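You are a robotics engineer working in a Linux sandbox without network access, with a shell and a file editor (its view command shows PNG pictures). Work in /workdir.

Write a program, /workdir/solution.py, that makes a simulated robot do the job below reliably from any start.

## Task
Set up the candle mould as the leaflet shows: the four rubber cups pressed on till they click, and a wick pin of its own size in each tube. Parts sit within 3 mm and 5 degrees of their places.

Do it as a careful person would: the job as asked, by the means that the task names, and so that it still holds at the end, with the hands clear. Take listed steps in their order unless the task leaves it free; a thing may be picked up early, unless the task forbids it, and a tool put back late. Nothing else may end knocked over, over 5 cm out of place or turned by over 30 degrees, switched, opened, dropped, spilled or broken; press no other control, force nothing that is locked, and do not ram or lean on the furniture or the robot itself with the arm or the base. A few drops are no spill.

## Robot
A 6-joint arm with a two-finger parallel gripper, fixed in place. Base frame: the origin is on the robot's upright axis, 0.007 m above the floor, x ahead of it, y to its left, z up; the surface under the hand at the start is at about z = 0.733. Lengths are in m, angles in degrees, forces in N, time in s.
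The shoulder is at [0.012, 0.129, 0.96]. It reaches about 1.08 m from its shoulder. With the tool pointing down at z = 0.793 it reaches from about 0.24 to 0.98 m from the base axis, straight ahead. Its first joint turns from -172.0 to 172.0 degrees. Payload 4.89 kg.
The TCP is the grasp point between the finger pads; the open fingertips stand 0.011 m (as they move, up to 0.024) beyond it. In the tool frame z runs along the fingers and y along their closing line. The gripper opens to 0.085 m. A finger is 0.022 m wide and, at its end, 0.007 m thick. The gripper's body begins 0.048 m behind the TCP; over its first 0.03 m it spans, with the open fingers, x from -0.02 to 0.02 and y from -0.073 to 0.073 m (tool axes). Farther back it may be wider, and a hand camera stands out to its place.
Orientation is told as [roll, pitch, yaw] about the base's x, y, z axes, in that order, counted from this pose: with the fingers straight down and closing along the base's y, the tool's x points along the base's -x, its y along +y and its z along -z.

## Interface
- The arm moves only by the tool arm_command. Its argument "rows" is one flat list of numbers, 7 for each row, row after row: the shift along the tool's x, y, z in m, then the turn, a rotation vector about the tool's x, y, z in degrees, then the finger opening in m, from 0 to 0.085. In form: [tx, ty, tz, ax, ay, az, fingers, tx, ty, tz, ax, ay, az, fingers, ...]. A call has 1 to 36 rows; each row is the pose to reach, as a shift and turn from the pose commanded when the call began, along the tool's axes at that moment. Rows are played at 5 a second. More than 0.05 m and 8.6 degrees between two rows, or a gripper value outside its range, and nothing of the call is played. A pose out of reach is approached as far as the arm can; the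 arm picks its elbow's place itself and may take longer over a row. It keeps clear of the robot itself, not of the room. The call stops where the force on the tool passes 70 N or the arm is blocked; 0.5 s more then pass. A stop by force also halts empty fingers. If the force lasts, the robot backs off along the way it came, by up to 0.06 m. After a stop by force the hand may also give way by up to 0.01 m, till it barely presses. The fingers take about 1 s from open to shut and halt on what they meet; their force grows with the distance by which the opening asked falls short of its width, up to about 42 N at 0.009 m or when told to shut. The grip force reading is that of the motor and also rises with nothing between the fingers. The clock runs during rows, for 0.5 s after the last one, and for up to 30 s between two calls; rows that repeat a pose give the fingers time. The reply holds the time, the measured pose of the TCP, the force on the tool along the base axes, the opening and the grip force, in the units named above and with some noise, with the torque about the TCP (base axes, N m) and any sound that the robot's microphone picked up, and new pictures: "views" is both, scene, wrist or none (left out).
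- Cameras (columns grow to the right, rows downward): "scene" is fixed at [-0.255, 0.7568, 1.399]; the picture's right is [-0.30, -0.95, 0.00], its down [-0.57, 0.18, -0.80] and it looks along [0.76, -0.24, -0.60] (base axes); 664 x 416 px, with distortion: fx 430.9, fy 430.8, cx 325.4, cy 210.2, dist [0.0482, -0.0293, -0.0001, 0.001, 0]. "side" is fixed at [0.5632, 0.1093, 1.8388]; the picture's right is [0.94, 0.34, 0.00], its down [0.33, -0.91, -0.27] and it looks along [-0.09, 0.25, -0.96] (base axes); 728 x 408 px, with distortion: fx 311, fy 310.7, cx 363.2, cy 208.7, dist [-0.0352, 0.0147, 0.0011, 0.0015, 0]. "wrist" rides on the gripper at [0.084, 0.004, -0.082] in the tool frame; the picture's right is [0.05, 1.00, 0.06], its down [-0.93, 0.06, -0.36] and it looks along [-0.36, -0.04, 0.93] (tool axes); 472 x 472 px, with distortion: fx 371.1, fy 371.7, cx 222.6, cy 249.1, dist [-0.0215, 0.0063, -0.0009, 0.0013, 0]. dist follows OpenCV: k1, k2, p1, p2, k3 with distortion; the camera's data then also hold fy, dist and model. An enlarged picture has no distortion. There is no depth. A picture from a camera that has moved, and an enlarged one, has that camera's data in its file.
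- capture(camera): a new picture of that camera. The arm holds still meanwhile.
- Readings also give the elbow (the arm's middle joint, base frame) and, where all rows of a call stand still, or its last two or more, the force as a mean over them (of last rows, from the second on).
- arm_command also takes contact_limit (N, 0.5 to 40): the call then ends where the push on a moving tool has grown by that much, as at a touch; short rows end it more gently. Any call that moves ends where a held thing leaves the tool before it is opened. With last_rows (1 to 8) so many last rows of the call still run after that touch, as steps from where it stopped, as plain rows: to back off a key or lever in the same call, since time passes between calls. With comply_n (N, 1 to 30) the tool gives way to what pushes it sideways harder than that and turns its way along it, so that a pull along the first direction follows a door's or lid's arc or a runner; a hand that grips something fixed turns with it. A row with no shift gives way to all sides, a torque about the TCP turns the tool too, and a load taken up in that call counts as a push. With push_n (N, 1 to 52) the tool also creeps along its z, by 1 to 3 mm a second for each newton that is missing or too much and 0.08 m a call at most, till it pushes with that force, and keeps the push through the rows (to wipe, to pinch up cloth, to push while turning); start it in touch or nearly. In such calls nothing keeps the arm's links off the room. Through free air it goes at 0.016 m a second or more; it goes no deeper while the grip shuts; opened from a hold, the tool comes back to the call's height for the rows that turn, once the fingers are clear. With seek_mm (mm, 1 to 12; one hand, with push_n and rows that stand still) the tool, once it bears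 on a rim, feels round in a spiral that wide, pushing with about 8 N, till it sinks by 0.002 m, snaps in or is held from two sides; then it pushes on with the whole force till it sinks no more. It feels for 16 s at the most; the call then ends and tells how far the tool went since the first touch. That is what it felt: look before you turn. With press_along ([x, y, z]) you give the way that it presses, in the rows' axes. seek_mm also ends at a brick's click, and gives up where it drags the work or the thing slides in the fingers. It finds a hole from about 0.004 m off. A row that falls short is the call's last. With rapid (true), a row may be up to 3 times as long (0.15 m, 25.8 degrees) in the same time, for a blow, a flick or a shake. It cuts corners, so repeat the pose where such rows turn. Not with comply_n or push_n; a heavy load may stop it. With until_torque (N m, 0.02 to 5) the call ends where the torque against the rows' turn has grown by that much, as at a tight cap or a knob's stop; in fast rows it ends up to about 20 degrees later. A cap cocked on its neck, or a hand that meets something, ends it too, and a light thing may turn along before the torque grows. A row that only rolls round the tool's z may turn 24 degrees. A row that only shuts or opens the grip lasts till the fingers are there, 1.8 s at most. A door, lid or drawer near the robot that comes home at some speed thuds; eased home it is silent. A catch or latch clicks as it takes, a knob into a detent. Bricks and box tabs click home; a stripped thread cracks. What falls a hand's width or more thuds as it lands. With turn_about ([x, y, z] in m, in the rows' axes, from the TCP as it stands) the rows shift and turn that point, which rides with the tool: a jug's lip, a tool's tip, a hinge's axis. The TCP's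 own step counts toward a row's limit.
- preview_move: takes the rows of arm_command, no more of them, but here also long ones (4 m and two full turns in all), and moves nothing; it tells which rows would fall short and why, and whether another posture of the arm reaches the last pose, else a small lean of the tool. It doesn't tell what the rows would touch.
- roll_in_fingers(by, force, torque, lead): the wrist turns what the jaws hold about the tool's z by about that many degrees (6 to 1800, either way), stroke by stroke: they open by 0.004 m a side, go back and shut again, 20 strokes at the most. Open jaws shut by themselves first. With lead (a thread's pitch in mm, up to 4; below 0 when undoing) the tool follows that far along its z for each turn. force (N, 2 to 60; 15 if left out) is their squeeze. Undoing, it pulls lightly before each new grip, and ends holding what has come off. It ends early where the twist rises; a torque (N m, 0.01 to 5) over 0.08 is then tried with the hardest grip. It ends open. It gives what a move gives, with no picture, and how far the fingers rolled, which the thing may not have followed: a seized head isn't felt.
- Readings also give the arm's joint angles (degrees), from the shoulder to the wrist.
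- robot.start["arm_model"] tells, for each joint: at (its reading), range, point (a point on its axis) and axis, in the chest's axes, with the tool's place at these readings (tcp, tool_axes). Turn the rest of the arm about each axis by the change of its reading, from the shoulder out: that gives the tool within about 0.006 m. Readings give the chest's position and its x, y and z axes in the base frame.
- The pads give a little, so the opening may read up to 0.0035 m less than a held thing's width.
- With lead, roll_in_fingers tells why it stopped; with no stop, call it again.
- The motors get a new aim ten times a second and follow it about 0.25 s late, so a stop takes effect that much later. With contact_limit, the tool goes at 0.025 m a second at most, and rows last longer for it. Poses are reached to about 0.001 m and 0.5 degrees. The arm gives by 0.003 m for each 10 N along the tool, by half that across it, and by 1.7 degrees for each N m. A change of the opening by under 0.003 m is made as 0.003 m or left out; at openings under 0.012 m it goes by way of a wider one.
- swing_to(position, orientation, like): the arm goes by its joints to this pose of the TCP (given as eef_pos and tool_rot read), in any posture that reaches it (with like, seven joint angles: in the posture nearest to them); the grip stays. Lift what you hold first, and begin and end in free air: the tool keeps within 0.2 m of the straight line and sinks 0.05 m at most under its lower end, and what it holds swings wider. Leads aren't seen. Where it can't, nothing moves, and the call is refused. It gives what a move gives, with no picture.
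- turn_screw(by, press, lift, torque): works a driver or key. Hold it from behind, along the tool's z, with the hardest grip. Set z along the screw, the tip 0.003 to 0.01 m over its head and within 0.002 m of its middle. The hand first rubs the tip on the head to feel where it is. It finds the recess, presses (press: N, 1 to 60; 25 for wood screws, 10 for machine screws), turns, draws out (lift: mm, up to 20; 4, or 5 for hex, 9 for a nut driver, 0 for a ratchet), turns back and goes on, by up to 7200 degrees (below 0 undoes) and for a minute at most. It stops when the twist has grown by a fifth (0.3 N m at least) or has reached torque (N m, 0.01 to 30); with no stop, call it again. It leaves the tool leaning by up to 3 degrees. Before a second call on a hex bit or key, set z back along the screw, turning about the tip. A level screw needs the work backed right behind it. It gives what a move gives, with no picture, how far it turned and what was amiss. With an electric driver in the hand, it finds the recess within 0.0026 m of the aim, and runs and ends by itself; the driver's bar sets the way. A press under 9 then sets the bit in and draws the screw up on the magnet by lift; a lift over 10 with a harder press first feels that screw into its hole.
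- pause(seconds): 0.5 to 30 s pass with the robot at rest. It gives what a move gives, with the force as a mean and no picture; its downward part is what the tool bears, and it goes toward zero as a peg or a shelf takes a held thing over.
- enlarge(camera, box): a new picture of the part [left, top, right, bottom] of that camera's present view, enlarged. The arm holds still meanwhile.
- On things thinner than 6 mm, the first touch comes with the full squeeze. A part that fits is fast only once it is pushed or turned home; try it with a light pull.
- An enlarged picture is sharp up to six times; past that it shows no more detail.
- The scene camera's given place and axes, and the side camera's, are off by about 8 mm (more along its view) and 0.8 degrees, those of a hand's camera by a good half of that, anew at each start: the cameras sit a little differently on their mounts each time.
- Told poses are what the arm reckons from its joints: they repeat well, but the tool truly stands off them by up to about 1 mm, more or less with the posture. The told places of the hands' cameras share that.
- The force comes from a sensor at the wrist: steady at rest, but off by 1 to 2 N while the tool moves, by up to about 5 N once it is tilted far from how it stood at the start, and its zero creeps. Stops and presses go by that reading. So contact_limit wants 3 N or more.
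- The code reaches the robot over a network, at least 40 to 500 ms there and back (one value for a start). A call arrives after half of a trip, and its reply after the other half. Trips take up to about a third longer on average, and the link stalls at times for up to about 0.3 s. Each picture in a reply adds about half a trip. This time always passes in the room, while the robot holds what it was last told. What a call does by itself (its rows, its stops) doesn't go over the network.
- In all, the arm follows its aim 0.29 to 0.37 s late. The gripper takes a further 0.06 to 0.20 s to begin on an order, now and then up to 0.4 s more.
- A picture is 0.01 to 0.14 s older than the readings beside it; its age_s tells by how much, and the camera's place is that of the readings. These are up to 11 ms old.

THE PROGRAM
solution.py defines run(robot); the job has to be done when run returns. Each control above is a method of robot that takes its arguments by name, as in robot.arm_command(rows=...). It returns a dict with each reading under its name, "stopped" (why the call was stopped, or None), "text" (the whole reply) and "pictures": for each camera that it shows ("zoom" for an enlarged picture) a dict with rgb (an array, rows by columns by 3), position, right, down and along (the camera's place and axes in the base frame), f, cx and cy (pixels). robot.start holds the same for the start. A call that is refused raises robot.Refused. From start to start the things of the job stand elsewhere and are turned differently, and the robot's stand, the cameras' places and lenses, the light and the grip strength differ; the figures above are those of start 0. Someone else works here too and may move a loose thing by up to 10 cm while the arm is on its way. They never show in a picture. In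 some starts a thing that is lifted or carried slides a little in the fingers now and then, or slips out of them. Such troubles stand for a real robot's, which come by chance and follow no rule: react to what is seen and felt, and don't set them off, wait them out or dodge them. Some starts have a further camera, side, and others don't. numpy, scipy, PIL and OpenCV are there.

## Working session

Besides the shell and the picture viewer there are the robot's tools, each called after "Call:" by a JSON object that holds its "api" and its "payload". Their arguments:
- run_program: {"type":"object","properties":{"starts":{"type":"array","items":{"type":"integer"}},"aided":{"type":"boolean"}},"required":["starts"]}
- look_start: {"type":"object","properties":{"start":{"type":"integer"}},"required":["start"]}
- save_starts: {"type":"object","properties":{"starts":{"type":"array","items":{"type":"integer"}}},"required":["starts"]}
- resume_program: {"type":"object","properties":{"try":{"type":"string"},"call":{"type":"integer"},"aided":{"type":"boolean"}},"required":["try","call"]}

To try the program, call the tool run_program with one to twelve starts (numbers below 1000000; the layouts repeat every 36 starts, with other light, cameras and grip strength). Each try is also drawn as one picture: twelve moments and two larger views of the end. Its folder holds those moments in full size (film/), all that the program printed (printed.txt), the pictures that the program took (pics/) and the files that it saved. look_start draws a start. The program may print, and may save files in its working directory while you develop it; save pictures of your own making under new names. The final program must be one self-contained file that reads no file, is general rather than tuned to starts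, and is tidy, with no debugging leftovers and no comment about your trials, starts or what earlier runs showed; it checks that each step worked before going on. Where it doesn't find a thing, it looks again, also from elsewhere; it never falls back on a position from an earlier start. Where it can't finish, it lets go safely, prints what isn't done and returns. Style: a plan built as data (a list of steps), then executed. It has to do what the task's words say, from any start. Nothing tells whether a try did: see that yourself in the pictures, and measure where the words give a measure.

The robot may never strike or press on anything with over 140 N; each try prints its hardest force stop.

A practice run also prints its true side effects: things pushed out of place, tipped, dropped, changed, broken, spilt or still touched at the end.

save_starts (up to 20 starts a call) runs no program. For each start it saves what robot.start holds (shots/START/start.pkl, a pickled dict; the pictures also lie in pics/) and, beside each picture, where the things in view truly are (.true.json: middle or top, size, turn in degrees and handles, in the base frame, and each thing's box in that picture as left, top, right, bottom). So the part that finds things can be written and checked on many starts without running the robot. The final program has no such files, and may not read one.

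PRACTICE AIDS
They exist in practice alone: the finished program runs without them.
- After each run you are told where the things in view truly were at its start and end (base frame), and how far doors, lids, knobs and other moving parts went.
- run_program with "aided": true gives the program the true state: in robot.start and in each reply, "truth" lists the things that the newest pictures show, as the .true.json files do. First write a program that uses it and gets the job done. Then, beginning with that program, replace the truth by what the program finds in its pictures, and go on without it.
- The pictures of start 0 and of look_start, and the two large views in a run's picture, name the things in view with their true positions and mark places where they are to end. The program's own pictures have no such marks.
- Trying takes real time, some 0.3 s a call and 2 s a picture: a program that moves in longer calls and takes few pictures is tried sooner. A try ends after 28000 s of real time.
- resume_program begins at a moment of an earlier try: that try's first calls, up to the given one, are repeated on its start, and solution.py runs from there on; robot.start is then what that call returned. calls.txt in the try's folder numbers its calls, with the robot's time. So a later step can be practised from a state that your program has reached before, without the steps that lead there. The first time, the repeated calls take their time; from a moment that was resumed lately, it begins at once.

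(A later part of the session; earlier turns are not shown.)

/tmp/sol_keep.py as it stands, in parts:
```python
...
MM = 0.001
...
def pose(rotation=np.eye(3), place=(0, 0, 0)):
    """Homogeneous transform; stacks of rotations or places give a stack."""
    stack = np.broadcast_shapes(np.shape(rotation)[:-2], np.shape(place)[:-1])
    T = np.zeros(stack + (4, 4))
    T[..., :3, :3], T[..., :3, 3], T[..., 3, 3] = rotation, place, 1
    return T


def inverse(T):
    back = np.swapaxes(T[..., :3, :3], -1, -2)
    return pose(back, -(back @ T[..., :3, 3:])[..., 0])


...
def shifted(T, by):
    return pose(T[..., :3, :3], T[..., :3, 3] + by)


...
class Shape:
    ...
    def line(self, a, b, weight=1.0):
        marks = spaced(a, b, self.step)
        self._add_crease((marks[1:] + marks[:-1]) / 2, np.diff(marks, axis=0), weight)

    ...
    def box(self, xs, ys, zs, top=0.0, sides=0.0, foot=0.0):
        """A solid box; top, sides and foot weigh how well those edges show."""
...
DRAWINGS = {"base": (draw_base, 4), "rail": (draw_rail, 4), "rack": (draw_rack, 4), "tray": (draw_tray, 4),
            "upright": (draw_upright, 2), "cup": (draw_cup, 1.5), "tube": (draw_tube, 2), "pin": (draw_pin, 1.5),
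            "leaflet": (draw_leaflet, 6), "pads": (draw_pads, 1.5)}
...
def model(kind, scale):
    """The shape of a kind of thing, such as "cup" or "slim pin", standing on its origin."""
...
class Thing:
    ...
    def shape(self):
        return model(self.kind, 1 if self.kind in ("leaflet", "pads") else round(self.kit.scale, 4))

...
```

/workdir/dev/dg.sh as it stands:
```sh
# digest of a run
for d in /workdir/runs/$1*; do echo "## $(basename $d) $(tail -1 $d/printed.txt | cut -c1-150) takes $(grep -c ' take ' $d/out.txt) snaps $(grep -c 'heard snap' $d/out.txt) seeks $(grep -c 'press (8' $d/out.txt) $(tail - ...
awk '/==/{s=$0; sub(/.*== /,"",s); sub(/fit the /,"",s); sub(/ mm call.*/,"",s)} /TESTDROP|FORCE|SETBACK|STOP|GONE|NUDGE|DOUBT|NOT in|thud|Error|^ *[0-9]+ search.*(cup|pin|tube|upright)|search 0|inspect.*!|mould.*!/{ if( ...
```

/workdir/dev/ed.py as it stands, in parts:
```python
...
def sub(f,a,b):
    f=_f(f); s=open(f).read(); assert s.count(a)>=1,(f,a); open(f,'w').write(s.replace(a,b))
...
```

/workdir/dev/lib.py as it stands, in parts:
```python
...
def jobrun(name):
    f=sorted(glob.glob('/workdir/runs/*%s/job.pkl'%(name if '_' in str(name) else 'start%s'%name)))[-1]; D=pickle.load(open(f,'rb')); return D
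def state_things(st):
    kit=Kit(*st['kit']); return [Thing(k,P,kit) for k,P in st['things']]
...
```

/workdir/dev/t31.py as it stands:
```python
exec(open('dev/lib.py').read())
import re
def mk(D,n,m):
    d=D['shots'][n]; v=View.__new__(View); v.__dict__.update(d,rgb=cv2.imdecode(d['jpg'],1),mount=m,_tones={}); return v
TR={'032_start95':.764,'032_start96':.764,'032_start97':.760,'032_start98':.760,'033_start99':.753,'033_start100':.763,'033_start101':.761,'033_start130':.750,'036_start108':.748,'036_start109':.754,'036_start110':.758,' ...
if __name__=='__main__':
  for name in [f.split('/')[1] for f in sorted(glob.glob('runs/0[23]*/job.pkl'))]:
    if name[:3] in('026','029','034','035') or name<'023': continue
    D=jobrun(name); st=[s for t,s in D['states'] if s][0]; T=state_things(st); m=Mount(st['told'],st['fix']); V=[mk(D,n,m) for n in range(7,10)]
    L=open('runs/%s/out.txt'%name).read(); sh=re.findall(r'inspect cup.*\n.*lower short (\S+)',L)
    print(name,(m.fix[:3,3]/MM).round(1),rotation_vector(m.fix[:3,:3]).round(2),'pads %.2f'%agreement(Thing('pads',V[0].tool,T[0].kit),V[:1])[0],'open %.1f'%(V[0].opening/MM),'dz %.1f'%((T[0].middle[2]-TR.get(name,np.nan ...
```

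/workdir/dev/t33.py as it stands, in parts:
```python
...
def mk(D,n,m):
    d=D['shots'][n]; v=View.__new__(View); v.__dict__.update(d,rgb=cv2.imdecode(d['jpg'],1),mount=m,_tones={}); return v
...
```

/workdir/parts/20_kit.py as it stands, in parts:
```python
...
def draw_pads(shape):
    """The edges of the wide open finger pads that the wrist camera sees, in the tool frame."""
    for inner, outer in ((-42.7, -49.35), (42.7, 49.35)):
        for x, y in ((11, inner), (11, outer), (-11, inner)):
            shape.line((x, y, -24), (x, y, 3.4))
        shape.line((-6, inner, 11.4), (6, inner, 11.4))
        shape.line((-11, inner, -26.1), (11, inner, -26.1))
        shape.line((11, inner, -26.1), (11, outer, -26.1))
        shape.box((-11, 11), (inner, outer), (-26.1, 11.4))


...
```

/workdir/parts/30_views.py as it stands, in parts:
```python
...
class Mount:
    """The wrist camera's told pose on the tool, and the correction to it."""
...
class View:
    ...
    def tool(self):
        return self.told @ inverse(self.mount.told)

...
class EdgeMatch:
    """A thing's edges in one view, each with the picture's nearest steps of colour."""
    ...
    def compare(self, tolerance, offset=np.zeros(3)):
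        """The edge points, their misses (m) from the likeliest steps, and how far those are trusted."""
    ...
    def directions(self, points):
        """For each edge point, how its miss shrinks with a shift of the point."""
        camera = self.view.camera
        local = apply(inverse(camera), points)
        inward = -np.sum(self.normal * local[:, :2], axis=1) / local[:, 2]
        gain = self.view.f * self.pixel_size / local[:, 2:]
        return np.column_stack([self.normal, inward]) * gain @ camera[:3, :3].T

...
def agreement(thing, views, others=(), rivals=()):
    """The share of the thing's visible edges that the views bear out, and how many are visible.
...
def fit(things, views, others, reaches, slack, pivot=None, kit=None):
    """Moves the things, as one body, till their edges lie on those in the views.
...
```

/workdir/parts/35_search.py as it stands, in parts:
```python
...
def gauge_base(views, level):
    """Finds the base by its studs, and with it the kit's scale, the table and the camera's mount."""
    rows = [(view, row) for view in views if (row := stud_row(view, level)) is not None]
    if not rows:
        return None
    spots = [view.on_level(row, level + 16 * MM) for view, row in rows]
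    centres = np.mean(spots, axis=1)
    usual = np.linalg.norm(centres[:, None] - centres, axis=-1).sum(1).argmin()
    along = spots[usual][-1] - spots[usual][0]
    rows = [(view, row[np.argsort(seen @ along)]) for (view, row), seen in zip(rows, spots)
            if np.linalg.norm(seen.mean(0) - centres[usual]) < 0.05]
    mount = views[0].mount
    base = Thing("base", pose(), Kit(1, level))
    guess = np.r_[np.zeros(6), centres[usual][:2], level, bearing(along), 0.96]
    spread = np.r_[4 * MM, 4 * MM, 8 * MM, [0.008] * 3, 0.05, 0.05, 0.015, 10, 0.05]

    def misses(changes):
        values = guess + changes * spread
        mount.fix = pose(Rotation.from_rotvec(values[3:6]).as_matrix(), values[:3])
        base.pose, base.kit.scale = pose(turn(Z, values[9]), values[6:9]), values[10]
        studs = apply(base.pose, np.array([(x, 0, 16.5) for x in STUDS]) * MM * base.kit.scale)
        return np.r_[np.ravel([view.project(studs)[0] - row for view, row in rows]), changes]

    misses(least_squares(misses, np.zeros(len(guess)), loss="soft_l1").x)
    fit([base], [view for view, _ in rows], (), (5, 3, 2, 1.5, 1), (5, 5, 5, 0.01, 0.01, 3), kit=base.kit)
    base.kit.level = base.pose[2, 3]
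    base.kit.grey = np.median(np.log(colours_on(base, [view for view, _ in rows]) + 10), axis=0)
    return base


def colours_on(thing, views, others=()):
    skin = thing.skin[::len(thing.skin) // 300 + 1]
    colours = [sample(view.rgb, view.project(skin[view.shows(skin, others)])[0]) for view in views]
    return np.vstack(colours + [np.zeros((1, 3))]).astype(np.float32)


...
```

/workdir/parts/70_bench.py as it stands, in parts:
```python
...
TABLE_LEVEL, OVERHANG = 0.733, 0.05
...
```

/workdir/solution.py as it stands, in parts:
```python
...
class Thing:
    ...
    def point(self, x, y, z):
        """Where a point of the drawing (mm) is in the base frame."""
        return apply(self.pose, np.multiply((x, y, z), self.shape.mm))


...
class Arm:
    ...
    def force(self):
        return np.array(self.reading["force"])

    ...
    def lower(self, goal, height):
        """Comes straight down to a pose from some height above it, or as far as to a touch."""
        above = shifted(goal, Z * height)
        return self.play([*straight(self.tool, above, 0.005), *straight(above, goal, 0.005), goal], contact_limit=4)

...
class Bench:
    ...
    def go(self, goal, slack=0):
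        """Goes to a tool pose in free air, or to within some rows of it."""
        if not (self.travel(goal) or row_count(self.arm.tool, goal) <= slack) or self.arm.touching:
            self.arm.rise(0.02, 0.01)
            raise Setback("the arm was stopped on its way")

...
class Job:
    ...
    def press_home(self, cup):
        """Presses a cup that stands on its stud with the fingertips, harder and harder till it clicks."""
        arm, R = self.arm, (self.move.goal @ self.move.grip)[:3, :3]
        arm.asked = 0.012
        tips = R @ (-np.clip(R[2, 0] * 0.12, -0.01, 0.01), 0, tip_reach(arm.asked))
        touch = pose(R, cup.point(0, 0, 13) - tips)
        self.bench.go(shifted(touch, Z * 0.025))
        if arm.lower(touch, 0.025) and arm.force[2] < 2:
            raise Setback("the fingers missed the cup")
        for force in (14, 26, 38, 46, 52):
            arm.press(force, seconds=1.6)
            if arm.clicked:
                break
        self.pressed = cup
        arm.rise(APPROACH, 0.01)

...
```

View /workdir/v/x.png

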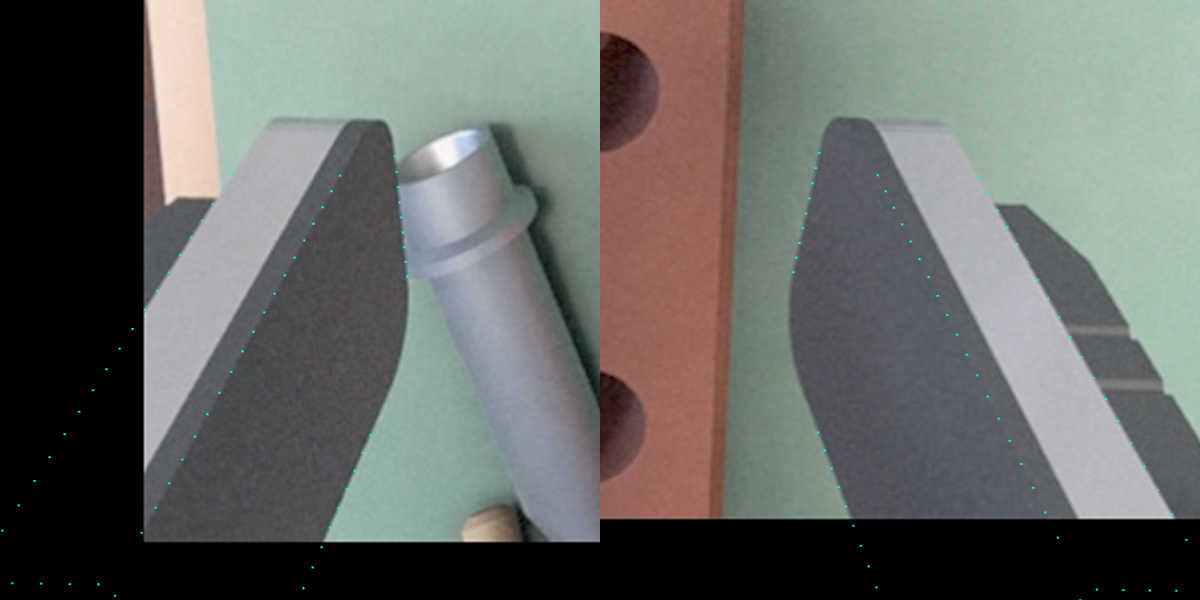

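```bash
cd /workdir && cp -r parts parts_bak7 && cat dev/ed.py && cat > dev/t36.py <<'E'
exec(open('dev/t33.py').read().split('for name in')[0])
for name in ('036_start111','030_start90','030_start88','033_start99'):
    D=jobrun(name); st=[s for t,s in D['states'] if s][0]; T=state_things(st); m=Mount(st['told'],st['fix']); V=[mk(D,n,m) for n in range(10)]; base=T[0]; kit=base.kit
    out=[]
    for side in (-1,1):
        def dp(shape):
            shape.line((11,side*44,-24),(11,side*44,3.4)); shape.box((-11,11),(side*42.7,side*49.35),(-26.1,11.4))
        DRAWINGS['pads']=(dp,1.5); model.cache_clear()
        ys=[]
        for v in V[5:]:
            M=EdgeMatch(v,Thing('pads',v.tool,kit),(),1*MM); p,mi,tr=M.compare(1*MM); d=M.directions(p)@v.tool[:3,1]
            ys.append(np.median(mi/d)/MM*side+44)
        out.append(np.round(ys,2))
    print(name,*out)
E
python dev/t36.py
```

```text
import glob
def _f(k): return glob.glob('/workdir/parts/%s*.py'%k)[0] if isinstance(k,int) else k
def sub(f,a,b):
    f=_f(f); s=open(f).read(); assert s.count(a)>=1,(f,a); open(f,'w').write(s.replace(a,b))
def span(f,a,b,new):
    f=_f(f); s=open(f).read(); i=s.index(a); j=s.index(b,i+1) if b else len(s); open(f,'w').write(s[:i]+new+s[j:])
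036_start111 [44.3  44.3  44.29 44.33 44.3 ] [44.3  44.3  44.31 44.26 44.31]
030_start90 [44.28 44.27 44.27 44.29 44.28] [44.28 44.28 44.28 44.27 44.28]
030_start88 [44.3  44.29 44.29 44.27 44.26] [44.22 44.23 44.21 44.24 44.27]
033_start99 [44.26 44.26 44.26 44.28 44.28] [44.3  44.3  44.29 44.29 44.29]
```

```bash
cd /workdir && cat > /tmp/e.py <<'E'
exec(open('dev/ed.py').read())
sub(20,'''    for inner, outer in ((-42.7, -49.35), (42.7, 49.35)):
        for x, y in ((11, inner), (11, outer), (-11, inner)):''','''    for inner, seam, outer in np.outer((-1, 1), (42.7, 44.3, 49.35)):
        for x, y in ((11, inner), (11, seam), (11, outer), (-11, inner)):''')
sub(35,'''    fit([base], [view for view, _ in rows], (), (5, 3, 2, 1.5, 1), (5, 5, 5, 0.01, 0.01, 3), kit=base.kit)
    base.kit.level = base.pose[2, 3]
    base.kit.grey = np.median(np.log(colours_on(base, [view for view, _ in rows]) + 10), axis=0)
    return base
''','''    views, slack = [view for view, _ in rows], (5, 5, 5, 0.01, 0.01, 3)
    fit([base], views, (), (5, 3, 2, 1.5, 1), slack, kit=base.kit)
    find_pads(views[-3:], base.kit)
    fit([base], views, (), (4, 2), slack)
    fit([base], views, (), (1.5, 1, 1), slack, kit=base.kit)
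    base.kit.level = base.pose[2, 3]
    base.kit.grey = np.median(np.log(colours_on(base, views) + 10), axis=0)
    return base


def find_pads(views, kit):
    """Shifts the camera on its mount to where the views best bear out the open finger pads."""
    mount = views[0].mount
    shifts = np.array(list(product(range(-2, 3), range(-2, 3), range(-3, 4)))) * (1.5 * MM, MM, 1.5 * MM)

    def merit(fix):
        mount.fix = fix
        return sum(agreement(Thing("pads", view.tool, kit), [view])[0] for view in views)

    mount.fix = max(inverse(mount.told) @ shifted(mount.true, shifts), key=merit)
''')
E
python /tmp/e.py && cat > dev/t37.py <<'E'
exec(open('dev/t31.py').read().split("if __name__")[0])
from multiprocessing import Pool
def one(name):
    D=jobrun(name); st=[s for t,s in D['states'] if s][0]; T=state_things(st); m=Mount(st['told'],pose()); V=[mk(D,n,m) for n in range(10)]
    t0=time.process_time(); b=gauge_base(V,TABLE_LEVEL); t=time.process_time()-t0
    L=open('runs/%s/out.txt'%name).read(); sh=np.mean([float(x) for x in re.findall(r'inspect cup.*\n.*lower short (\S+)',L)])
    dz=(b.kit.level-T[0].kit.level)/MM
    print(name,((m.true-m.told@st['fix'])[:3,3]/MM).round(1),'pads %.2f'%np.mean([agreement(Thing('pads',v.tool,b.kit),[v])[0] for v in V[5:]]),'base %.2f'%agreement(b,V)[0],'dz %.1f short %.1f -> %.1f  %.1fs'%(dz,sh,sh-dz,t),flush=True)
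names=[f.split('/')[1] for f in sorted(glob.glob('runs/0[23]*/job.pkl'))]
with Pool(2) as p: p.map(one,[n for n in names if not(n[:3] in('026','029','034','035') or n<'023')],1)
E
python dev/t37.py
```

```text
023_start67 [ 0.  -0.  -1.5] pads 0.92 base 0.75 dz 1.2 short 3.6 -> 2.5  1.6s
023_start66 [ 0. -0. -0.] pads 0.89 base 0.73 dz 0.0 short 3.0 -> 3.0  1.6s
023_start68 [ 0.  0. -0.] pads 0.90 base 0.75 dz -0.0 short 2.2 -> 2.2  1.4s
023_start69 [ 0.  0. -0.] pads 0.91 base 0.72 dz 0.0 short 2.9 -> 2.9  1.5s
024_start70 [ 0.  0. -0.] pads 0.89 base 0.76 dz -0.0 short 2.6 -> 2.6  1.4s
024_start71 [ 0. -0. -0.] pads 0.90 base 0.70 dz -0.0 short 3.3 -> 3.3  1.5s
024_start72 [ 0. -0. -0.] pads 0.88 base 0.67 dz -0.0 short 2.6 -> 2.6  1.5s
024_start73 [ 0.  0. -0.] pads 0.90 base 0.69 dz -0.0 short 2.5 -> 2.6  1.5s
025_start75 [ 0. -0.  0.] pads 0.88 base 0.73 dz 0.0 short 2.7 -> 2.6  1.5s
025_start76 [ 0.  0. -0.] pads 0.89 base 0.73 dz 0.0 short 3.1 -> 3.1  1.5s
025_start77 [ 0. -0. -0.] pads 0.89 base 0.72 dz -0.0 short 2.9 -> 2.9  1.6s
025_start78 [ 0.  0. -0.] pads 0.90 base 0.69 dz 0.0 short 2.8 -> 2.7  1.5s
027_start80 [ 0. -0. -0.] pads 0.89 base 0.73 dz -0.0 short 3.3 -> 3.3  1.5s
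027_start79 [ 0. -0.  0.] pads 0.89 base 0.76 dz 0.0 short 3.5 -> 3.5  1.6s
027_start81 [ 0. -0. -0.] pads 0.92 base 0.73 dz -0.0 short 3.4 -> 3.5  1.3s
027_start82 [ 0. -0. -0.] pads 0.90 base 0.75 dz -0.0 short 2.5 -> 2.5  1.5s
028_start83 [0. 0. 0.] pads 0.89 base 0.73 dz 0.0 short 1.9 -> 1.9  1.5s
028_start84 [ 0.  0. -0.] pads 0.88 base 0.70 dz 0.1 short 2.6 -> 2.5  1.5s
028_start85 [ 0.  0. -0.] pads 0.89 base 0.71 dz -0.0 short 2.3 -> 2.4  1.4s
028_start86 [0. 0. 0.] pads 0.90 base 0.74 dz -0.0 short 2.5 -> 2.6  1.4s
030_start87 [0. 0. 0.] pads 0.91 base 0.74 dz 0.0 short 3.1 -> 3.1  1.5s
030_start88 [ 0.  0. -0.] pads 0.91 base 0.75 dz 0.0 short 2.9 -> 2.9  1.4s
030_start89 [0. 0. 0.] pads 0.92 base 0.75 dz 0.0 short 2.1 -> 2.1  1.5s
030_start90 [0. 0. 0.] pads 0.93 base 0.77 dz 0.0 short 2.4 -> 2.4  1.5s
031_start92 [ 0. -0. -0.] pads 0.90 base 0.75 dz -0.0 short 2.0 -> 2.0  1.4s
031_start91 [ 0. -0. -0.] pads 0.89 base 0.74 dz -0.0 short 2.9 -> 2.9  1.5s
031_start93 [ 0.  0. -0.] pads 0.87 base 0.70 dz 0.0 short 2.5 -> 2.5  1.3s
031_start94 [ 0. -0. -0.] pads 0.91 base 0.73 dz -0.0 short 3.0 -> 3.0  1.6s
032_start95 [ 0.  0. -0.] pads 0.90 base 0.75 dz 0.0 short 2.7 -> 2.7  1.4s
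032_start96 [ 0. -0. -0.] pads 0.91 base 0.75 dz -0.0 short 2.5 -> 2.5  1.4s
032_start97 [-0.  -0.2 -2.2] pads 0.90 base 0.72 dz 1.2 short 3.9 -> 2.7  1.5s
032_start98 [-0. -0. -0.] pads 0.90 base 0.77 dz -0.1 short 2.7 -> 2.7  1.4s
033_start100 [ 0.  0. -0.] pads 0.91 base 0.73 dz -0.0 short 3.0 -> 3.0  1.3s
033_start101 [0.1 0.  0. ] pads 0.89 base 0.65 dz 0.0 short 2.6 -> 2.6  1.5s
033_start130 [ 0.1  0.  -1.6] pads 0.88 base 0.73 dz 1.4 short 4.2 -> 2.8  1.4s
033_start99 [ 0. -0.  0.] pads 0.92 base 0.75 dz 0.0 short 2.4 -> 2.3  1.4s
036_start108 [ 1.3 -0.9  1.6] pads 0.90 base 0.72 dz -1.5 short 0.3 -> 1.8  1.4s
036_start109 [ 0.  0. -0.] pads 0.87 base 0.68 dz -0.0 short 2.8 -> 2.8  1.4s
036_start110 [ 0.  0. -0.] pads 0.90 base 0.70 dz 0.0 short 2.1 -> 2.1  1.4s
036_start111 [-0.  0. -0.] pads 0.91 base 0.76 dz -0.0 short 2.7 -> 2.7  1.5s
```

```bash
cd /workdir && cat > /tmp/e.py <<'E'
exec(open('dev/ed.py').read())
sub(80,'''        touch = pose(R, cup.point(0, 0, 13) - tips)
        self.bench.go(shifted(touch, Z * 0.025))
        if arm.lower(touch, 0.025) and arm.force[2] < 2:''','''        touch = pose(R, cup.point(0, 0, 9) - tips)
        self.bench.go(shifted(touch, Z * 0.029))
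        if arm.lower(touch, 0.029) and arm.force[2] < 2:''')
E
python /tmp/e.py && awk 'length>120' parts/*.py; cat parts/*.py dev/debug.py > solution.py && python -c "import solution" && cat parts/35_search.py | sed -n 1,58p && sed -n 100,400p parts/35_search.py
```

```text
# ---------------------------------------------------------------- finding things

class Relief:
    """How high the table and the things on it stand, with the things grown by a margin."""

    def __init__(self, things, level, margin, cell=2 * MM):
        skin = np.vstack([thing.skin for thing in things])
        self.cell, self.corner = cell, skin[:, :2].min(0) - margin - 12 * cell
        cells = ((skin[:, :2] - self.corner) / cell).astype(int)
        heights = np.zeros(cells.max(0) + cells.min(0) + 1, np.float32)
        np.maximum.at(heights, tuple(cells.T), np.maximum(skin[:, 2] - level, 0))
        heights = cv2.morphologyEx(heights, cv2.MORPH_CLOSE, disc(4 * MM / cell))
        self.heights = cv2.dilate(heights, disc(margin / cell)) + np.float32(level)

    def under(self, points):
        cells = ((points[..., :2] - self.corner) / self.cell).astype(int)
        rows, columns = self.heights.shape
        return self.heights[np.clip(cells[..., 0], 0, rows - 1), np.clip(cells[..., 1], 0, columns - 1)]

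    def clearance(self, poses, points):
        """For each pose, how far the lowest of the points that ride with it stays above the relief."""
        gaps = [np.zeros(0)]
        for first in range(0, len(poses), 200):
            batch = poses[first:first + 200]
            moved = points @ np.swapaxes(batch[:, :3, :3], 1, 2) + batch[:, None, :3, 3]
            gaps.append((moved[..., 2] - self.under(moved)).min(1))
        return np.concatenate(gaps)


def disc(radius):
    span = np.arange(-int(radius + 0.5), int(radius + 0.5) + 1)
    return (np.hypot(*np.meshgrid(span, span)) < radius + 0.5).astype(np.uint8)


def stud_row(view, level):
    """The pixels of the base's four bright studs, in their order, or None."""
    height = level + 16 * MM
    per_mm = view.f * MM / view.project(view.on_level(view.centre, height))[1]
    red = np.log(cv2.GaussianBlur(view.rgb[..., 0].astype(np.float32), (0, 0), 1.8 * per_mm) + 15)
    ring = disc(9 * per_mm)
    ring = ring - cv2.erode(ring, disc(1), borderValue=0)
    lone = (red - cv2.dilate(red, ring)) * (red == cv2.dilate(red, disc(5 * per_mm)))
    rows, columns = np.nonzero(lone > 0.12)
    order = np.argsort(-lone[rows, columns])[:60]
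    pixels, strength = np.column_stack([columns, rows])[order], lone[rows, columns][order]
    spots = view.on_level(pixels, height)
    shares = (np.array(STUDS)[:, None] - STUDS[0]) / np.ptp(STUDS)
    best, found = 0, None
    for a, b in combinations(spots, 2):
        if 0.82 < np.linalg.norm(b - a) / (np.ptp(STUDS) * MM) < 1.12:
            misses = np.linalg.norm((a + shares * (b - a))[:, None] - spots, axis=-1)
            row = misses.argmin(1)
            merit = strength[row].min() * (1 - misses.min(1).max() / (3.5 * MM))
            if merit > best:
                best, found = merit, pixels[row]
    return found if best > 0.1 else None


        return sum(agreement(Thing("pads", view.tool, kit), [view])[0] for view in views)

    mount.fix = max(inverse(mount.told) @ shifted(mount.true, shifts), key=merit)


def colours_on(thing, views, others=()):
    skin = thing.skin[::len(thing.skin) // 300 + 1]
    colours = [sample(view.rgb, view.project(skin[view.shows(skin, others)])[0]) for view in views]
    return np.vstack(colours + [np.zeros((1, 3))]).astype(np.float32)


def table_outline(views, known):
    """The outline of what the views show of the table's top, which has one tint."""
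    span = np.arange(-1.4, 1.4, 0.01)
    ground = np.stack([*np.meshgrid(span, span), np.full((len(span),) * 2, known[0].kit.level)], axis=-1)
    tints = np.full((len(views), *ground.shape[:2], 2), np.nan, np.float32)
    for view, tint in zip(views, tints):
        pixels = view.project(ground)[0]
        seen = view.frames(pixels)
        seen[seen] = view.shows(ground[seen], known)
        tint[seen] = np.diff(np.log(view.tones(3, pixels[seen])), axis=-1)
    between = cv2.convexHull(np.float32(np.vstack([thing.skin[:, :2] for thing in known])))
    sure = cv2.fillConvexPoly(np.zeros(ground.shape[:2], np.uint8), np.int32((between - span[0]) / 0.01), 1)
    alike = np.linalg.norm(tints - np.nanmedian(tints[:, sure > 0], axis=(0, 1)), axis=-1) < 0.16
    mostly_alike = np.uint8(2 * alike.sum(0) > np.isfinite(tints[..., 0]).sum(0))
    top = cv2.morphologyEx(mostly_alike | sure, cv2.MORPH_OPEN, disc(2))
    patches = cv2.connectedComponents(top)[1]
    return cv2.convexHull(np.float32(ground[patches == np.median(patches[sure > 0])][:, :2]))


class Rest(NamedTuple):
    """A way to lie: the tilt, the step of the yaws to try, how high it is propped (mm), and how usual it is."""
    tilt: float
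    step: float = 360
    props: float = 0
    odds: float = 1
    roll: float = 0


RESTS = {
    "base": [Rest(0, 3)], "rack": [Rest(0, 3)], "tray": [Rest(0, 3)], "leaflet": [Rest(60, 2)],
    "rail": [Rest(0, 3, props=15), Rest(0, 3, props=4)],
    "cup": [Rest(0), Rest(28, 30, odds=0.85), Rest(90, 15, odds=0.7), Rest(180, odds=0.7)],
    "upright": [Rest(0, 6), Rest(90, 4, odds=0.8)],
    "tube": [Rest(0), Rest(74, 3), Rest(86, 3), Rest(91, 3, props=6), Rest(180, odds=0.6)],
    "pin": [Rest(0), Rest(0, props=-7), Rest(14, 30), Rest(180, odds=0.7),
            *(Rest(tilt, 8) for tilt in (58, 72, 88, 110, 124, 138))],
}
# Further ways to lie, for a thing that has fallen against another.
LEANS = {
    "rail": [*(Rest(tilt, 3, odds=0.8, roll=90) for tilt in (8, 16, 24)), Rest(30, 3, odds=0.8),
             *(Rest(0, 3, props=height, odds=0.8) for height in (35, 102, 122))],
    "cup": [Rest(tilt, 20, odds=0.6) for tilt in (60, 120, 150)],
    "upright": [*(Rest(tilt, 4, odds=0.7) for tilt in (20, 45, 62, 76, 104, 118)),
                *(Rest(90, 4, odds=0.6, roll=roll) for roll in (30, 60, 90, 120, 150))],
    "tube": [Rest(tilt, 4, odds=0.8) for tilt in (20, 42, 60, 102, 115, 130)],
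}
SURE, LIKELY = 0.45, 0.08
FACING_THE_ROBOT = ("leaflet", "tray")
EYES = unit(np.array([p for p in product((-1, -0.42, 0, 0.42, 1), repeat=3) if np.abs(p).max() == 1]))

# The colours of the kinds, against the base's grey: bounds on the logs of red/green, green/blue and green.
OAK = [(0.15, 0.45), (0.18, 0.55), (-0.5, 1.0)]
PEWTER = [(-0.3, 0.15), (-0.12, 0.12), (-3, 3)]
TINTS = {
    "base": [(-0.08, 0.08), (-0.08, 0.08), (-1.2, 0.25)],
    "leaflet": [(-0.1, 0.1), (-0.1, 0.1), (0.5, 3)],
    "tray": [(-0.08, 0.08), (-0.05, 0.1), (0, 1.0)],
    "rack": [(0.42, 1.2), (-0.3, 0.5), (-1.0, 0.7)],
    "cup": [(0.4, 1.4), (-0.3, 0.75), (-1.2, 0.9)],
    "slim pin": [(0.06, 0.48), (0.16, 0.6), (-0.3, 1.2)],
    "stout pin": [(0.06, 0.52), (0.04, 0.4), (-1.0, 0.5)],
    "rail": OAK, "upright": OAK, "slim tube": PEWTER, "stout tube": PEWTER,
}


def likeness(thing, colours):
    """How well colours suit a thing, from 0 to 1."""
    red, green, blue = np.moveaxis(np.log(colours + 10) - thing.kit.grey, -1, 0)
    beyond = sum((value - np.clip(value, *bounds)) ** 2
                 for value, bounds in zip((red - green, green - blue, green), TINTS[thing.kind]))
    return 1 / (1 + beyond / 0.07 ** 2)


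@lru_cache(maxsize=32)
def templates(shape):
    """The point where a shape's edges are densest, and even samples of its outline from each of EYES."""
    anchor = np.average(shape.creases[:, :3], axis=0, weights=shape.creases[:, 6])
    samples = []
    for eye in EYES:
        edges = shape.outline(anchor + 0.6 * eye)
        ladder = np.cumsum(edges[:, 6] * np.linalg.norm(np.cross(edges[:, 3:6], eye), axis=1))
        samples.append(edges[np.searchsorted(ladder, (np.arange(72) + 0.5) / 72 * ladder[-1]), :6]
                       if len(edges) else np.zeros((72, 6)))
    return anchor, np.array(samples) - np.r_[anchor, 0, 0, 0]


class EdgeField:
    """The edges of a view that no known thing accounts for, sorted by direction and spread a little."""

    BINS = 8
    COARSE = 3

    def __init__(self, view, known, grain, around):
        self.view, self.zoom = view, min(1.0, view.project(around)[1] / view.f / grain)
        small = cv2.resize(view.rgb, None, fx=self.zoom, fy=self.zoom, interpolation=cv2.INTER_AREA)
        colours = cv2.GaussianBlur(small.astype(np.float32), (0, 0), 0.8)
        across, down = (cv2.Sobel(np.log(colours + 40), -1, *order, scale=0.25) for order in ((1, 0), (0, 1)))
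        doubled = np.sum((across + 1j * down) ** 2, axis=-1)
        power, heading = np.abs(doubled), np.angle(doubled) / 2
        pixels = np.moveaxis(np.indices(power.shape, np.float32)[::-1], 0, -1)
        normal = np.stack([np.cos(heading), np.sin(heading)], axis=-1)
        ridge = (power >= sample(power, pixels + normal)) & (power >= sample(power, pixels - normal))
        clarity = ridge * power / (power + np.float32(0.07 ** 2))
        maps = [clarity * np.cos(heading - np.float32(np.pi * k / self.BINS)) ** 16 for k in range(self.BINS)]
        for thing in known:
            self._erase(maps, thing)
        spread = np.array([cv2.GaussianBlur(cv2.dilate(m, disc(2)), (0, 0), 1.0) for m in maps])
        self.maps = np.clip(100 * (spread - 0.4 * spread.mean(0)), -10, 100).astype(np.int8)
        coarse = np.s_[::self.COARSE, ::self.COARSE]
        ground = view.on_level((pixels[coarse] + 0.5) / self.zoom - 0.5, around[2])[1::3, 1::3]
        open_to_view = view.shows(ground.reshape(-1, 3), [thing for thing in known if thing.kind == "leaflet"])
        self.open = cv2.resize(np.uint8(open_to_view.reshape(ground.shape[:2])), power.shape[::-1])
        self.open[[0, -1]] = self.open[:, [0, -1]] = 0
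        self.maps[:, self.open == 0] = 20
        self.colours = colours[coarse].copy()
        self.edges = np.array([cv2.GaussianBlur(cv2.blur(m, (3, 3))[coarse], (0, 0), 4) for m in maps])
        self._promise = {}

    def _pixels(self, points):
        return (self.view.project(points)[0] + 0.5) * self.zoom - 0.5

    def _bins(self, points, tangents):
        ahead = self._pixels(points + tangents * MM) - self._pixels(points)
        return np.round((bearing(ahead) + 90) * self.BINS / 180).astype(int) % self.BINS

    def _erase(self, maps, thing):
        edges = thing.shape.outline(apply(inverse(thing.pose), self.view.camera[:3, 3]))
        points, tangents = apply(thing.pose, edges[:, :3]), edges[:, 3:6] @ thing.pose[:3, :3].T
        strokes = np.stack([self._pixels(points + side * 2 * MM * tangents) for side in (-1, 1)], axis=1)
        bins = self._bins(points, tangents)
        for k, image in enumerate(maps):
            alike = (bins - k + 2) % self.BINS < 5
            cv2.polylines(image, list(np.round(strokes[alike]).astype(np.int32)), False, 0, 3)

    def shows(self, points):
        return sample(self.open, self._pixels(points)) > 0.5

    def promise(self, thing, points):
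        """How much of a thing's colour lies round the points; for a small thing, also how many edges."""
        if thing.kind not in self._promise:
            promise = cv2.GaussianBlur(likeness(thing, self.colours).astype(np.float32), (0, 0), 2.4)
            if thing.family in ROUND:
                promise *= np.median(self.edges, axis=0)
            elif not thing.large:
                promise *= cv2.GaussianBlur(self.edges.mean(0), (0, 0), 8)
            self._promise = {thing.kind: promise}
        return sample(self._promise[thing.kind], self._pixels(points) / self.COARSE)

    def scores(self, samples, rotations, anchors):
        """How well an outline matches at each of some nearby anchors (rows), for each rotation (columns)."""
        centre = anchors.mean(0)
        nearest = ((self.view.camera[:3, 3] - centre) @ rotations @ EYES.T).argmax(1)
        points, tangents = (samples[nearest, :, k:k + 3] @ np.swapaxes(rotations, 1, 2) for k in (0, 3))
        offsets = np.round(self._pixels(centre + points) - self._pixels(centre)).astype(np.int32)
        spots = np.round(self._pixels(anchors)).astype(np.int32)
        _, height, width = self.maps.shape
        columns = np.clip(spots[:, 0, None, None] + offsets[..., 0], 0, width - 1)
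        rows = np.clip(spots[:, 1, None, None] + offsets[..., 1], 0, height - 1)
        planes = (self._bins(centre + points, tangents) * height * width).astype(np.int32)
        return self.maps.take(rows * width + columns + planes).sum(-1, dtype=np.int16) / (100 * samples.shape[1])


def proposals(thing, rests, fields, spots, count):
    """The likeliest poses, with their scores, of a thing that rests on one of the spots."""
    anchor, samples = templates(thing.shape)
    found, most = [], 2500 if thing.family in ROUND else 6500
    for rest in rests:
        rotations = turn(Z, np.arange(0, 360, rest.step)) @ turn(X, rest.tilt) @ turn(Z, rest.roll)
        anchors = spots + Z * (rest.props * MM - ((thing.shape.skin - anchor) @ rotations[0, 2]).min())
        seen = np.array([field.shows(anchors) for field in fields])
        shares = seen / (seen.sum(0) + 0.3)
        promise = np.sum([field.promise(thing, anchors) for field in fields] * shares, axis=0)
        chosen = np.argsort(-promise)[:min(most, np.sum(promise > 0.02 * promise.max()))]
        tiles = np.floor(anchors[chosen] / (0.05, 0.05, 0.02)) @ (1e4, 1e2, 1)
        for tile in np.unique(tiles):
            group = chosen[tiles == tile]
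            total = sum(share[:, None] * field.scores(samples, rotations, anchors[group])
                        for field, share in zip(fields, shares[:, group]) if share.any())
            if thing.kind in FACING_THE_ROBOT:
                total = total * (angle_between(rotations[:, :2, 1], anchors[group[0], :2]) < 75)
            place, rotation = np.unravel_index(total.argmax(), total.shape)
            found.append((total.max() * rest.odds, anchors[group[place]], rotations[rotation]))
    kept = []
    for score, place, rotation in sorted(found, key=lambda entry: -entry[0]):
        near = [R for _, p, R in kept if np.linalg.norm(p - place) < 0.025]
        if len(kept) < count and len(near) < 2 and all(angle_between(R[:, 2], rotation[:, 2]) > 22 for R in near):
            kept.append((score, place, rotation))
    return [(score, thing.at(pose(rotation, place - rotation @ anchor))) for score, place, rotation in kept]


def overlap(a, b):
    """Whether two things would share the same room."""
    if np.linalg.norm(a.middle - b.middle) > a.shape.radius + b.shape.radius:
        return False
    a, b = sorted((a, b), key=lambda thing: thing.shape.radius)
    return np.mean(b.distance(a.skin[::3]) < -MM) > 0.12 or np.linalg.norm(a.middle - b.middle) < 0.008


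def supports(area, known, grain, raised):
    """Points of an area that a thing may rest on: the table, the flat plates, and if raised also higher tops."""
    level = known[0].kit.level
    span = np.arange(-1.3, 1.3, 3 * grain)
    spots = np.stack([*np.meshgrid(span, span), np.full((len(span),) * 2, level)], axis=-1).reshape(-1, 3)
    spots = spots[area(spots)]
    if not raised:
        return spots
    plates = [thing for thing in known if thing.large and thing.kind != "leaflet"]
    low = Relief([thing for thing in plates if thing.middle[2] < level + 0.04], level, 0).under(spots) - level
    high = Relief(plates, level, 0).under(spots) - level
    layers = (np.minimum(low, 8 * MM), low > -1), (low, low > 0.01), (high, high > low + 0.01)
    return np.vstack([(spots + np.outer(height, Z))[where] for height, where in layers])


def hanging(thing, known):
    """A pin as it would hang by its disc in each wide hole of the rack, where the two rims look like one."""
    racks = [other for other in known if other.kind == "rack" and thing.family == "pin"]
    return [(0.5, thing.at(pose(place=rack.point(x, 51, 8.5)))) for rack in racks for x in RACK_HOLES]


def guesses(thing, count, fields, spots, known, thorough):
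    """Fitted poses that a thing may have, each with the views that show it and how likely it seemed at first.

    A thorough search also goes by each view alone, which doesn't depend on how high the thing lies.
    """
    rests = RESTS[thing.family] + LEANS.get(thing.family, []) * thorough
    slack = (8, 8, 0.2, 0.3, 0.3, 4) if thing.large and thing.kind != "rail" else (3, 3, 3, 6, 6, 6)
    reaches = np.array([4, 2.5, 1.5]) * (1.7 if thing.large else 1)
    for chosen in [fields] + [[field] for field in fields if thorough]:
        number, special = (count, hanging(thing, known)) if chosen is fields else (2, [])
        for score, guess in proposals(thing, rests, chosen, spots, number) + special:
            showing = [field.view for field in fields if field.shows(guess.skin[::20]).mean() > 0.2]
            if not showing:
                continue
            if chosen is not fields:
                fit([guess], [chosen[0].view], known, reaches, slack)
                fit([guess], showing, known, reaches[:2] * 2, slack)
            fit([guess], showing, known, reaches, slack)
            tint = likeness(guess, colours_on(guess, showing, known)).mean()
            yield guess, showing, score * min(1, tint / 0.7) ** 2


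def same_guess(a, b):
    return a.kind == b.kind and np.linalg.norm(a.middle - b.middle) < 0.015 and angle_between(a.axis, b.axis) < 25


def search(wanted, views, known, area, above=0, thorough=False, disproved=()):
    """Finds what it can of the wanted things in an area, given as a test of points. Gives each with its merit."""
    large = wanted[0].large
    grain = 2 * MM if large else 0.8 * MM
    spots = supports(area, known, grain, not large) + Z * above
    few = spots[::len(spots) // 300 + 1]
    framed = [few[view.frames(view.project(few)[0])] for view in views]
    fields = [EdgeField(view, known, grain, part.mean(0)) for view, part in zip(views, framed) if len(part)]
    found, lacking = {}, Counter(thing.kind for thing in wanted)
    if not fields:
        return found

    def merit(guess, showing, prior):
        share, visible = agreement(guess, showing, [*known, *found], found)
        return prior * (share - 0.25) * visible ** 0.25

    queue = [(merit(*entry), entry) for thing in {thing.kind: thing for thing in wanted}.values()
             for entry in guesses(thing, 4 + 3 * (lacking[thing.kind] - large), fields, spots, known, thorough)]
    while queue:
        queue.sort(key=lambda item: item[0])
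        stale, entry = queue.pop()
        guess = entry[0]
        crowded = any(overlap(guess, other) for other in [*known, *found] if not other.large)
        repeated = any(same_guess(guess, other) for other in disproved)
        if stale > LIKELY and lacking[guess.kind] and not (crowded or repeated):
            fresh = merit(*entry)
            if fresh > 0.97 * stale:
                found[guess] = fresh
                lacking[guess.kind] -= 1
            else:
                queue.append((fresh, entry))
    return found
```

Call:
{"api": "run_program", "payload": {"starts": [108,102,103,104]}}

```text
start 108: the program ran to its end; ended at 1302 s after 628 calls; force stops 0; side effects: none; picture: runs/037_start108/film.png
truly, at the start (base frame, m): candle mould base middle [0.558, 0.446, 0.748], turned -139.0 degrees; oak upright middle [0.262, 0.775, 0.793], turned 132.0 degrees; oak upright middle [0.346, 0.65, 0.793], turned 139.0 degrees; holed rail middle [0.362, 0.775, 0.754], turned -48.0 degrees; slim pewter tube middle [0.596, 0.212, 0.745], turned 55.0 degrees; slim wick pin middle [0.516, 0.323, 0.748], turned -100.0 degrees; stout pewter tube middle [0.896, 0.112, 0.786], turned 151.0 degrees; stout wick pin middle [0.687, 0.086, 0.744], turned 6.0 degrees; stout pewter tube middle [0.902, 0.246, 0.786], turned 150.0 degrees; stout wick pin middle [0.707, 0.127, 0.747], turned 172.0 degrees; slim pewter tube middle [0.71, 0.277, 0.753], turned 20.0 degrees; slim wick pin middle [0.633, 0.163, 0.748], turned -116.0 degrees; rubber cup middle [0.168, 0.673, 0.74], turned -38.0 degrees; rubber cup middle [0.287, 0.707, 0.748], turned -6.0 degrees; rubber cup middle [0.314, 0.637, 0.748], turned 64.0 degrees; rubber cup middle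 [0.311, 0.59, 0.748], turned 156.0 degrees
truly, at the end (base frame, m): candle mould base middle [0.558, 0.446, 0.748], turned -139.0 degrees; oak upright middle [0.646, 0.523, 0.797], turned -49.0 degrees; oak upright middle [0.47, 0.369, 0.797], turned 131.0 degrees; holed rail middle [0.558, 0.446, 0.836], turned -139.0 degrees; slim pewter tube middle [0.499, 0.396, 0.808], turned -64.0 degrees; slim wick pin middle [0.499, 0.396, 0.852], turned 116.0 degrees; stout pewter tube middle [0.537, 0.428, 0.808], turned -127.0 degrees; stout wick pin middle [0.538, 0.428, 0.852], turned 25.0 degrees; stout pewter tube middle [0.579, 0.465, 0.808], turned -110.0 degrees; stout wick pin middle [0.579, 0.464, 0.852], turned 106.0 degrees; slim pewter tube middle [0.616, 0.497, 0.808], turned -176.0 degrees; slim wick pin middle [0.616, 0.498, 0.852], turned -133.0 degrees; rubber cup middle [0.579, 0.464, 0.752], turned 148.0 degrees; rubber cup middle [0.537, 0.427, 0.752], turned 98.0 degrees; rubber cup middle [0.616, 0.497, 0.752], turned -136.0 degrees; rubber cup middle [0.499, 0.395, 0.752], turned -45.0 degrees
The candle mould is set up.

start 102: the program ran to its end; ended at 1074 s after 554 calls; force stops 0; side effects: none; picture: runs/037_start102/film.png
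truly, at the start (base frame, m): candle mould base middle [0.664, 0.54, 0.756], turned -153.0 degrees; oak upright middle [0.264, 0.784, 0.8], turned 132.0 degrees; oak upright middle [0.354, 0.685, 0.8], turned 132.0 degrees; holed rail middle [0.364, 0.785, 0.761], turned -48.0 degrees; slim pewter tube middle [0.625, 0.208, 0.752], turned 44.0 degrees; slim wick pin middle [0.545, 0.276, 0.755], turned 60.0 degrees; stout pewter tube middle [0.937, 0.208, 0.794], turned 175.0 degrees; stout wick pin middle [0.769, 0.209, 0.763], turned 98.0 degrees; stout pewter tube middle [0.731, 0.057, 0.794], turned -173.0 degrees; stout wick pin middle [0.681, 0.089, 0.752], turned 5.0 degrees; slim pewter tube middle [0.651, 0.372, 0.758], turned -150.0 degrees; slim wick pin middle [0.598, 0.32, 0.764], turned -11.0 degrees; rubber cup middle [0.184, 0.673, 0.748], turned -131.0 degrees; rubber cup middle [0.284, 0.636, 0.756], turned 109.0 degrees; rubber cup middle [0.409, 0.621, 0.748], turned 17.0 degrees; rubber cup middle [0.352, 0.572, 0.748], turned 88.0 degrees
truly, at the end (base frame, m): candle mould base middle [0.664, 0.54, 0.756], turned -153.0 degrees; oak upright middle [0.767, 0.593, 0.804], turned -63.0 degrees; oak upright middle [0.561, 0.487, 0.804], turned 117.0 degrees; holed rail middle [0.664, 0.54, 0.843], turned 27.0 degrees; slim pewter tube middle [0.596, 0.505, 0.815], turned 93.0 degrees; slim wick pin middle [0.597, 0.505, 0.859], turned 25.0 degrees; stout pewter tube middle [0.689, 0.552, 0.815], turned 171.0 degrees; stout wick pin middle [0.689, 0.552, 0.859], turned 9.0 degrees; stout pewter tube middle [0.639, 0.528, 0.815], turned -87.0 degrees; stout wick pin middle [0.64, 0.528, 0.859], turned 85.0 degrees; slim pewter tube middle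 [0.733, 0.575, 0.815], turned 108.0 degrees; slim wick pin middle [0.733, 0.575, 0.859], turned 52.0 degrees; rubber cup middle [0.639, 0.528, 0.76], turned 28.0 degrees; rubber cup middle [0.595, 0.505, 0.76], turned 44.0 degrees; rubber cup middle [0.689, 0.553, 0.76], turned 120.0 degrees; rubber cup middle [0.733, 0.575, 0.76], turned -57.0 degrees
The candle mould is set up.

start 103: the program ran to its end; ended at 1298 s after 564 calls; force stops 0; side effects: none; picture: runs/037_start103/film.png
truly, at the start (base frame, m): candle mould base middle [0.562, 0.492, 0.762], turned -158.0 degrees; oak upright middle [0.276, 0.826, 0.807], turned 132.0 degrees; oak upright middle [0.365, 0.726, 0.807], turned 132.0 degrees; holed rail middle [0.376, 0.826, 0.768], turned -48.0 degrees; slim pewter tube middle [0.697, 0.357, 0.766], turned -150.0 degrees; slim wick pin middle [0.735, 0.335, 0.769], turned -168.0 degrees; stout pewter tube middle [0.894, 0.139, 0.8], turned -40.0 degrees; stout wick pin middle [0.916, 0.32, 0.758], turned -142.0 degrees; stout pewter tube middle [0.742, 0.147, 0.8], turned 94.0 degrees; stout wick pin middle [0.785, 0.262, 0.769], turned 136.0 degrees; slim pewter tube middle [0.659, 0.204, 0.758], turned 53.0 degrees; slim wick pin middle [0.566, 0.329, 0.761], turned 37.0 degrees; rubber cup middle [0.252, 0.869, 0.762], turned 87.0 degrees; rubber cup middle [0.357, 0.638, 0.762], turned -39.0 degrees; rubber cup middle [0.324, 0.622, 0.762], turned -108.0 degrees; rubber cup middle [0.408, 0.687, 0.762], turned 42.0 degrees
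truly, at the end (base frame, m): candle mould base middle [0.562, 0.492, 0.762], turned -158.0 degrees; oak upright middle [0.454, 0.447, 0.811], turned -68.0 degrees; oak upright middle [0.67, 0.536, 0.811], turned -68.0 degrees; holed rail middle [0.562, 0.491, 0.85], turned 22.0 degrees; slim pewter tube middle [0.491, 0.461, 0.821], turned -81.0 degrees; slim wick pin middle [0.49, 0.461, 0.866], turned 147.0 degrees; stout pewter tube middle [0.588, 0.502, 0.821], turned -3.0 degrees; stout wick pin middle [0.587, 0.501, 0.866], turned -57.0 degrees; stout pewter tube middle [0.536, 0.481, 0.821], turned 149.0 degrees; stout wick pin middle [0.537, 0.481, 0.866], turned -57.0 degrees; slim pewter tube middle [0.634, 0.52, 0.821], turned 119.0 degrees; slim wick pin middle [0.634, 0.52, 0.866], turned 116.0 degrees; rubber cup middle [0.49, 0.462, 0.766], turned 163.0 degrees; rubber cup middle [0.588, 0.503, 0.766], turned -145.0 degrees; rubber cup middle [0.634, 0.522, 0.766], turned 99.0 degrees; rubber cup middle [0.536, 0.481, 0.766], turned 97.0 degrees
The candle mould is set up.

start 104: the program ran to its end; ended at 1363 s after 618 calls; force stops 0; side effects: none; picture: runs/037_start104/film.png
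truly, at the start (base frame, m): candle mould base middle [0.484, 0.525, 0.756], turned -128.0 degrees; oak upright middle [0.136, 0.78, 0.799], turned 140.0 degrees; oak upright middle [0.236, 0.697, 0.799], turned 140.0 degrees; holed rail middle [0.233, 0.794, 0.761], turned -40.0 degrees; slim pewter tube middle [0.495, 0.391, 0.752], turned 4.0 degrees; slim wick pin middle [0.536, 0.295, 0.755], turned -76.0 degrees; stout pewter tube middle [0.727, 0.343, 0.8], turned 126.0 degrees; stout wick pin middle [0.832, 0.327, 0.752], turned -84.0 degrees; stout pewter tube middle [0.639, 0.203, 0.793], turned -29.0 degrees; stout wick pin middle [0.719, 0.164, 0.752], turned 88.0 degrees; slim pewter tube middle [0.559, 0.252, 0.752], turned -46.0 degrees; slim wick pin middle [0.601, 0.385, 0.762], turned -119.0 degrees; rubber cup middle [0.091, 0.816, 0.756], turned -144.0 degrees; rubber cup middle [0.15, 0.679, 0.756], turned 135.0 degrees; rubber cup middle [0.254, 0.564, 0.748], turned 23.0 degrees; rubber cup middle [0.288, 0.616, 0.748], turned -73.0 degrees
truly, at the end (base frame, m): candle mould base middle [0.484, 0.525, 0.756], turned -128.0 degrees; oak upright middle [0.415, 0.435, 0.803], turned -38.0 degrees; oak upright middle [0.554, 0.614, 0.803], turned 142.0 degrees; holed rail middle [0.484, 0.525, 0.841], turned -128.0 degrees; slim pewter tube middle [0.53, 0.584, 0.813], turned -106.0 degrees; slim wick pin middle [0.437, 0.465, 0.856], turned -112.0 degrees; stout pewter tube middle [0.501, 0.546, 0.813], turned 165.0 degrees; stout wick pin middle [0.468, 0.504, 0.856], turned 116.0 degrees; stout pewter tube middle [0.468, 0.504, 0.813], turned 30.0 degrees; stout wick pin middle [0.501, 0.546, 0.856], turned -147.0 degrees; slim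 pewter tube middle [0.438, 0.465, 0.813], turned 149.0 degrees; slim wick pin middle [0.53, 0.584, 0.856], turned -128.0 degrees; rubber cup middle [0.438, 0.465, 0.759], turned -62.0 degrees; rubber cup middle [0.53, 0.584, 0.759], turned 169.0 degrees; rubber cup middle [0.468, 0.503, 0.759], turned -168.0 degrees; rubber cup middle [0.501, 0.546, 0.759], turned -51.0 degrees
The candle mould is set up.
```

```bash
cd /workdir; rm -f runs/*/pics/*; bash dev/dg.sh 037 20
```

```text
## 037_start102 The candle mould is set up. takes 19 snaps 4 seeks 0 1073 END fmax 3.6 cpu 113 mem 585
## 037_start103 The candle mould is set up. takes 19 snaps 4 seeks 4 1296 END fmax 3.7 cpu 122 mem 676
## 037_start104 The candle mould is set up. takes 22 snaps 4 seeks 3 1361 END fmax 3.4 cpu 118 mem 604
  -- cup at -29
 261   STOP row 4: the held thing left the tool
  -- upright at -122
 436   STOP row 6: the held thing left the tool
 443 SETBACK the upright didn't come with the hand  call 217
  -- stout pin at -29
 960   DOUBT stout tube[0.469 0.504 0.813]/0 v112:0.21/42
 989   NOT in place stout tube -29 [0.9 -0.9 6.6][-2.8 -3.1 -0.1]  
1001   STOP row 5: the held thing left the tool
1010 SETBACK the stout tube didn't come with the hand  call 456
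1022   NOT in place stout tube -29 [1.2 -1 6.5][-3.4 -3.7 0]  
1058 SETBACK a tube was out of its seat  call 479
## 037_start108 The candle mould is set up. takes 18 snaps 4 seeks 2 1301 END fmax 6.6 cpu 208 mem 793
  -- find the base and the parts call 0
  76 search 14/14 22s v0-13 slim tube[0.714 0.277 0.751]/87:0.20
 108 inspect slim tube[0.711 0.276 0.75]/86 [-2.9 -0.8 -1.3] v14:0.68/173 v15:0.43/165! 
 108 search 1/1 29s v0-13 slim tube[0.836 0.773 0.75]/67:0.08
 146 inspect slim tube[0.838 0.777 0.749]/71 [1.8 3.5 -0.7] v16:0.12/173! 
 146 search 0/1 29s v0-13
 232 search 1/1 37s v18-32 slim tube[0.71 0.276 0.752]/85:0.48
  -- cup at -81
 362   STOP row 5: the held thing left the tool
```

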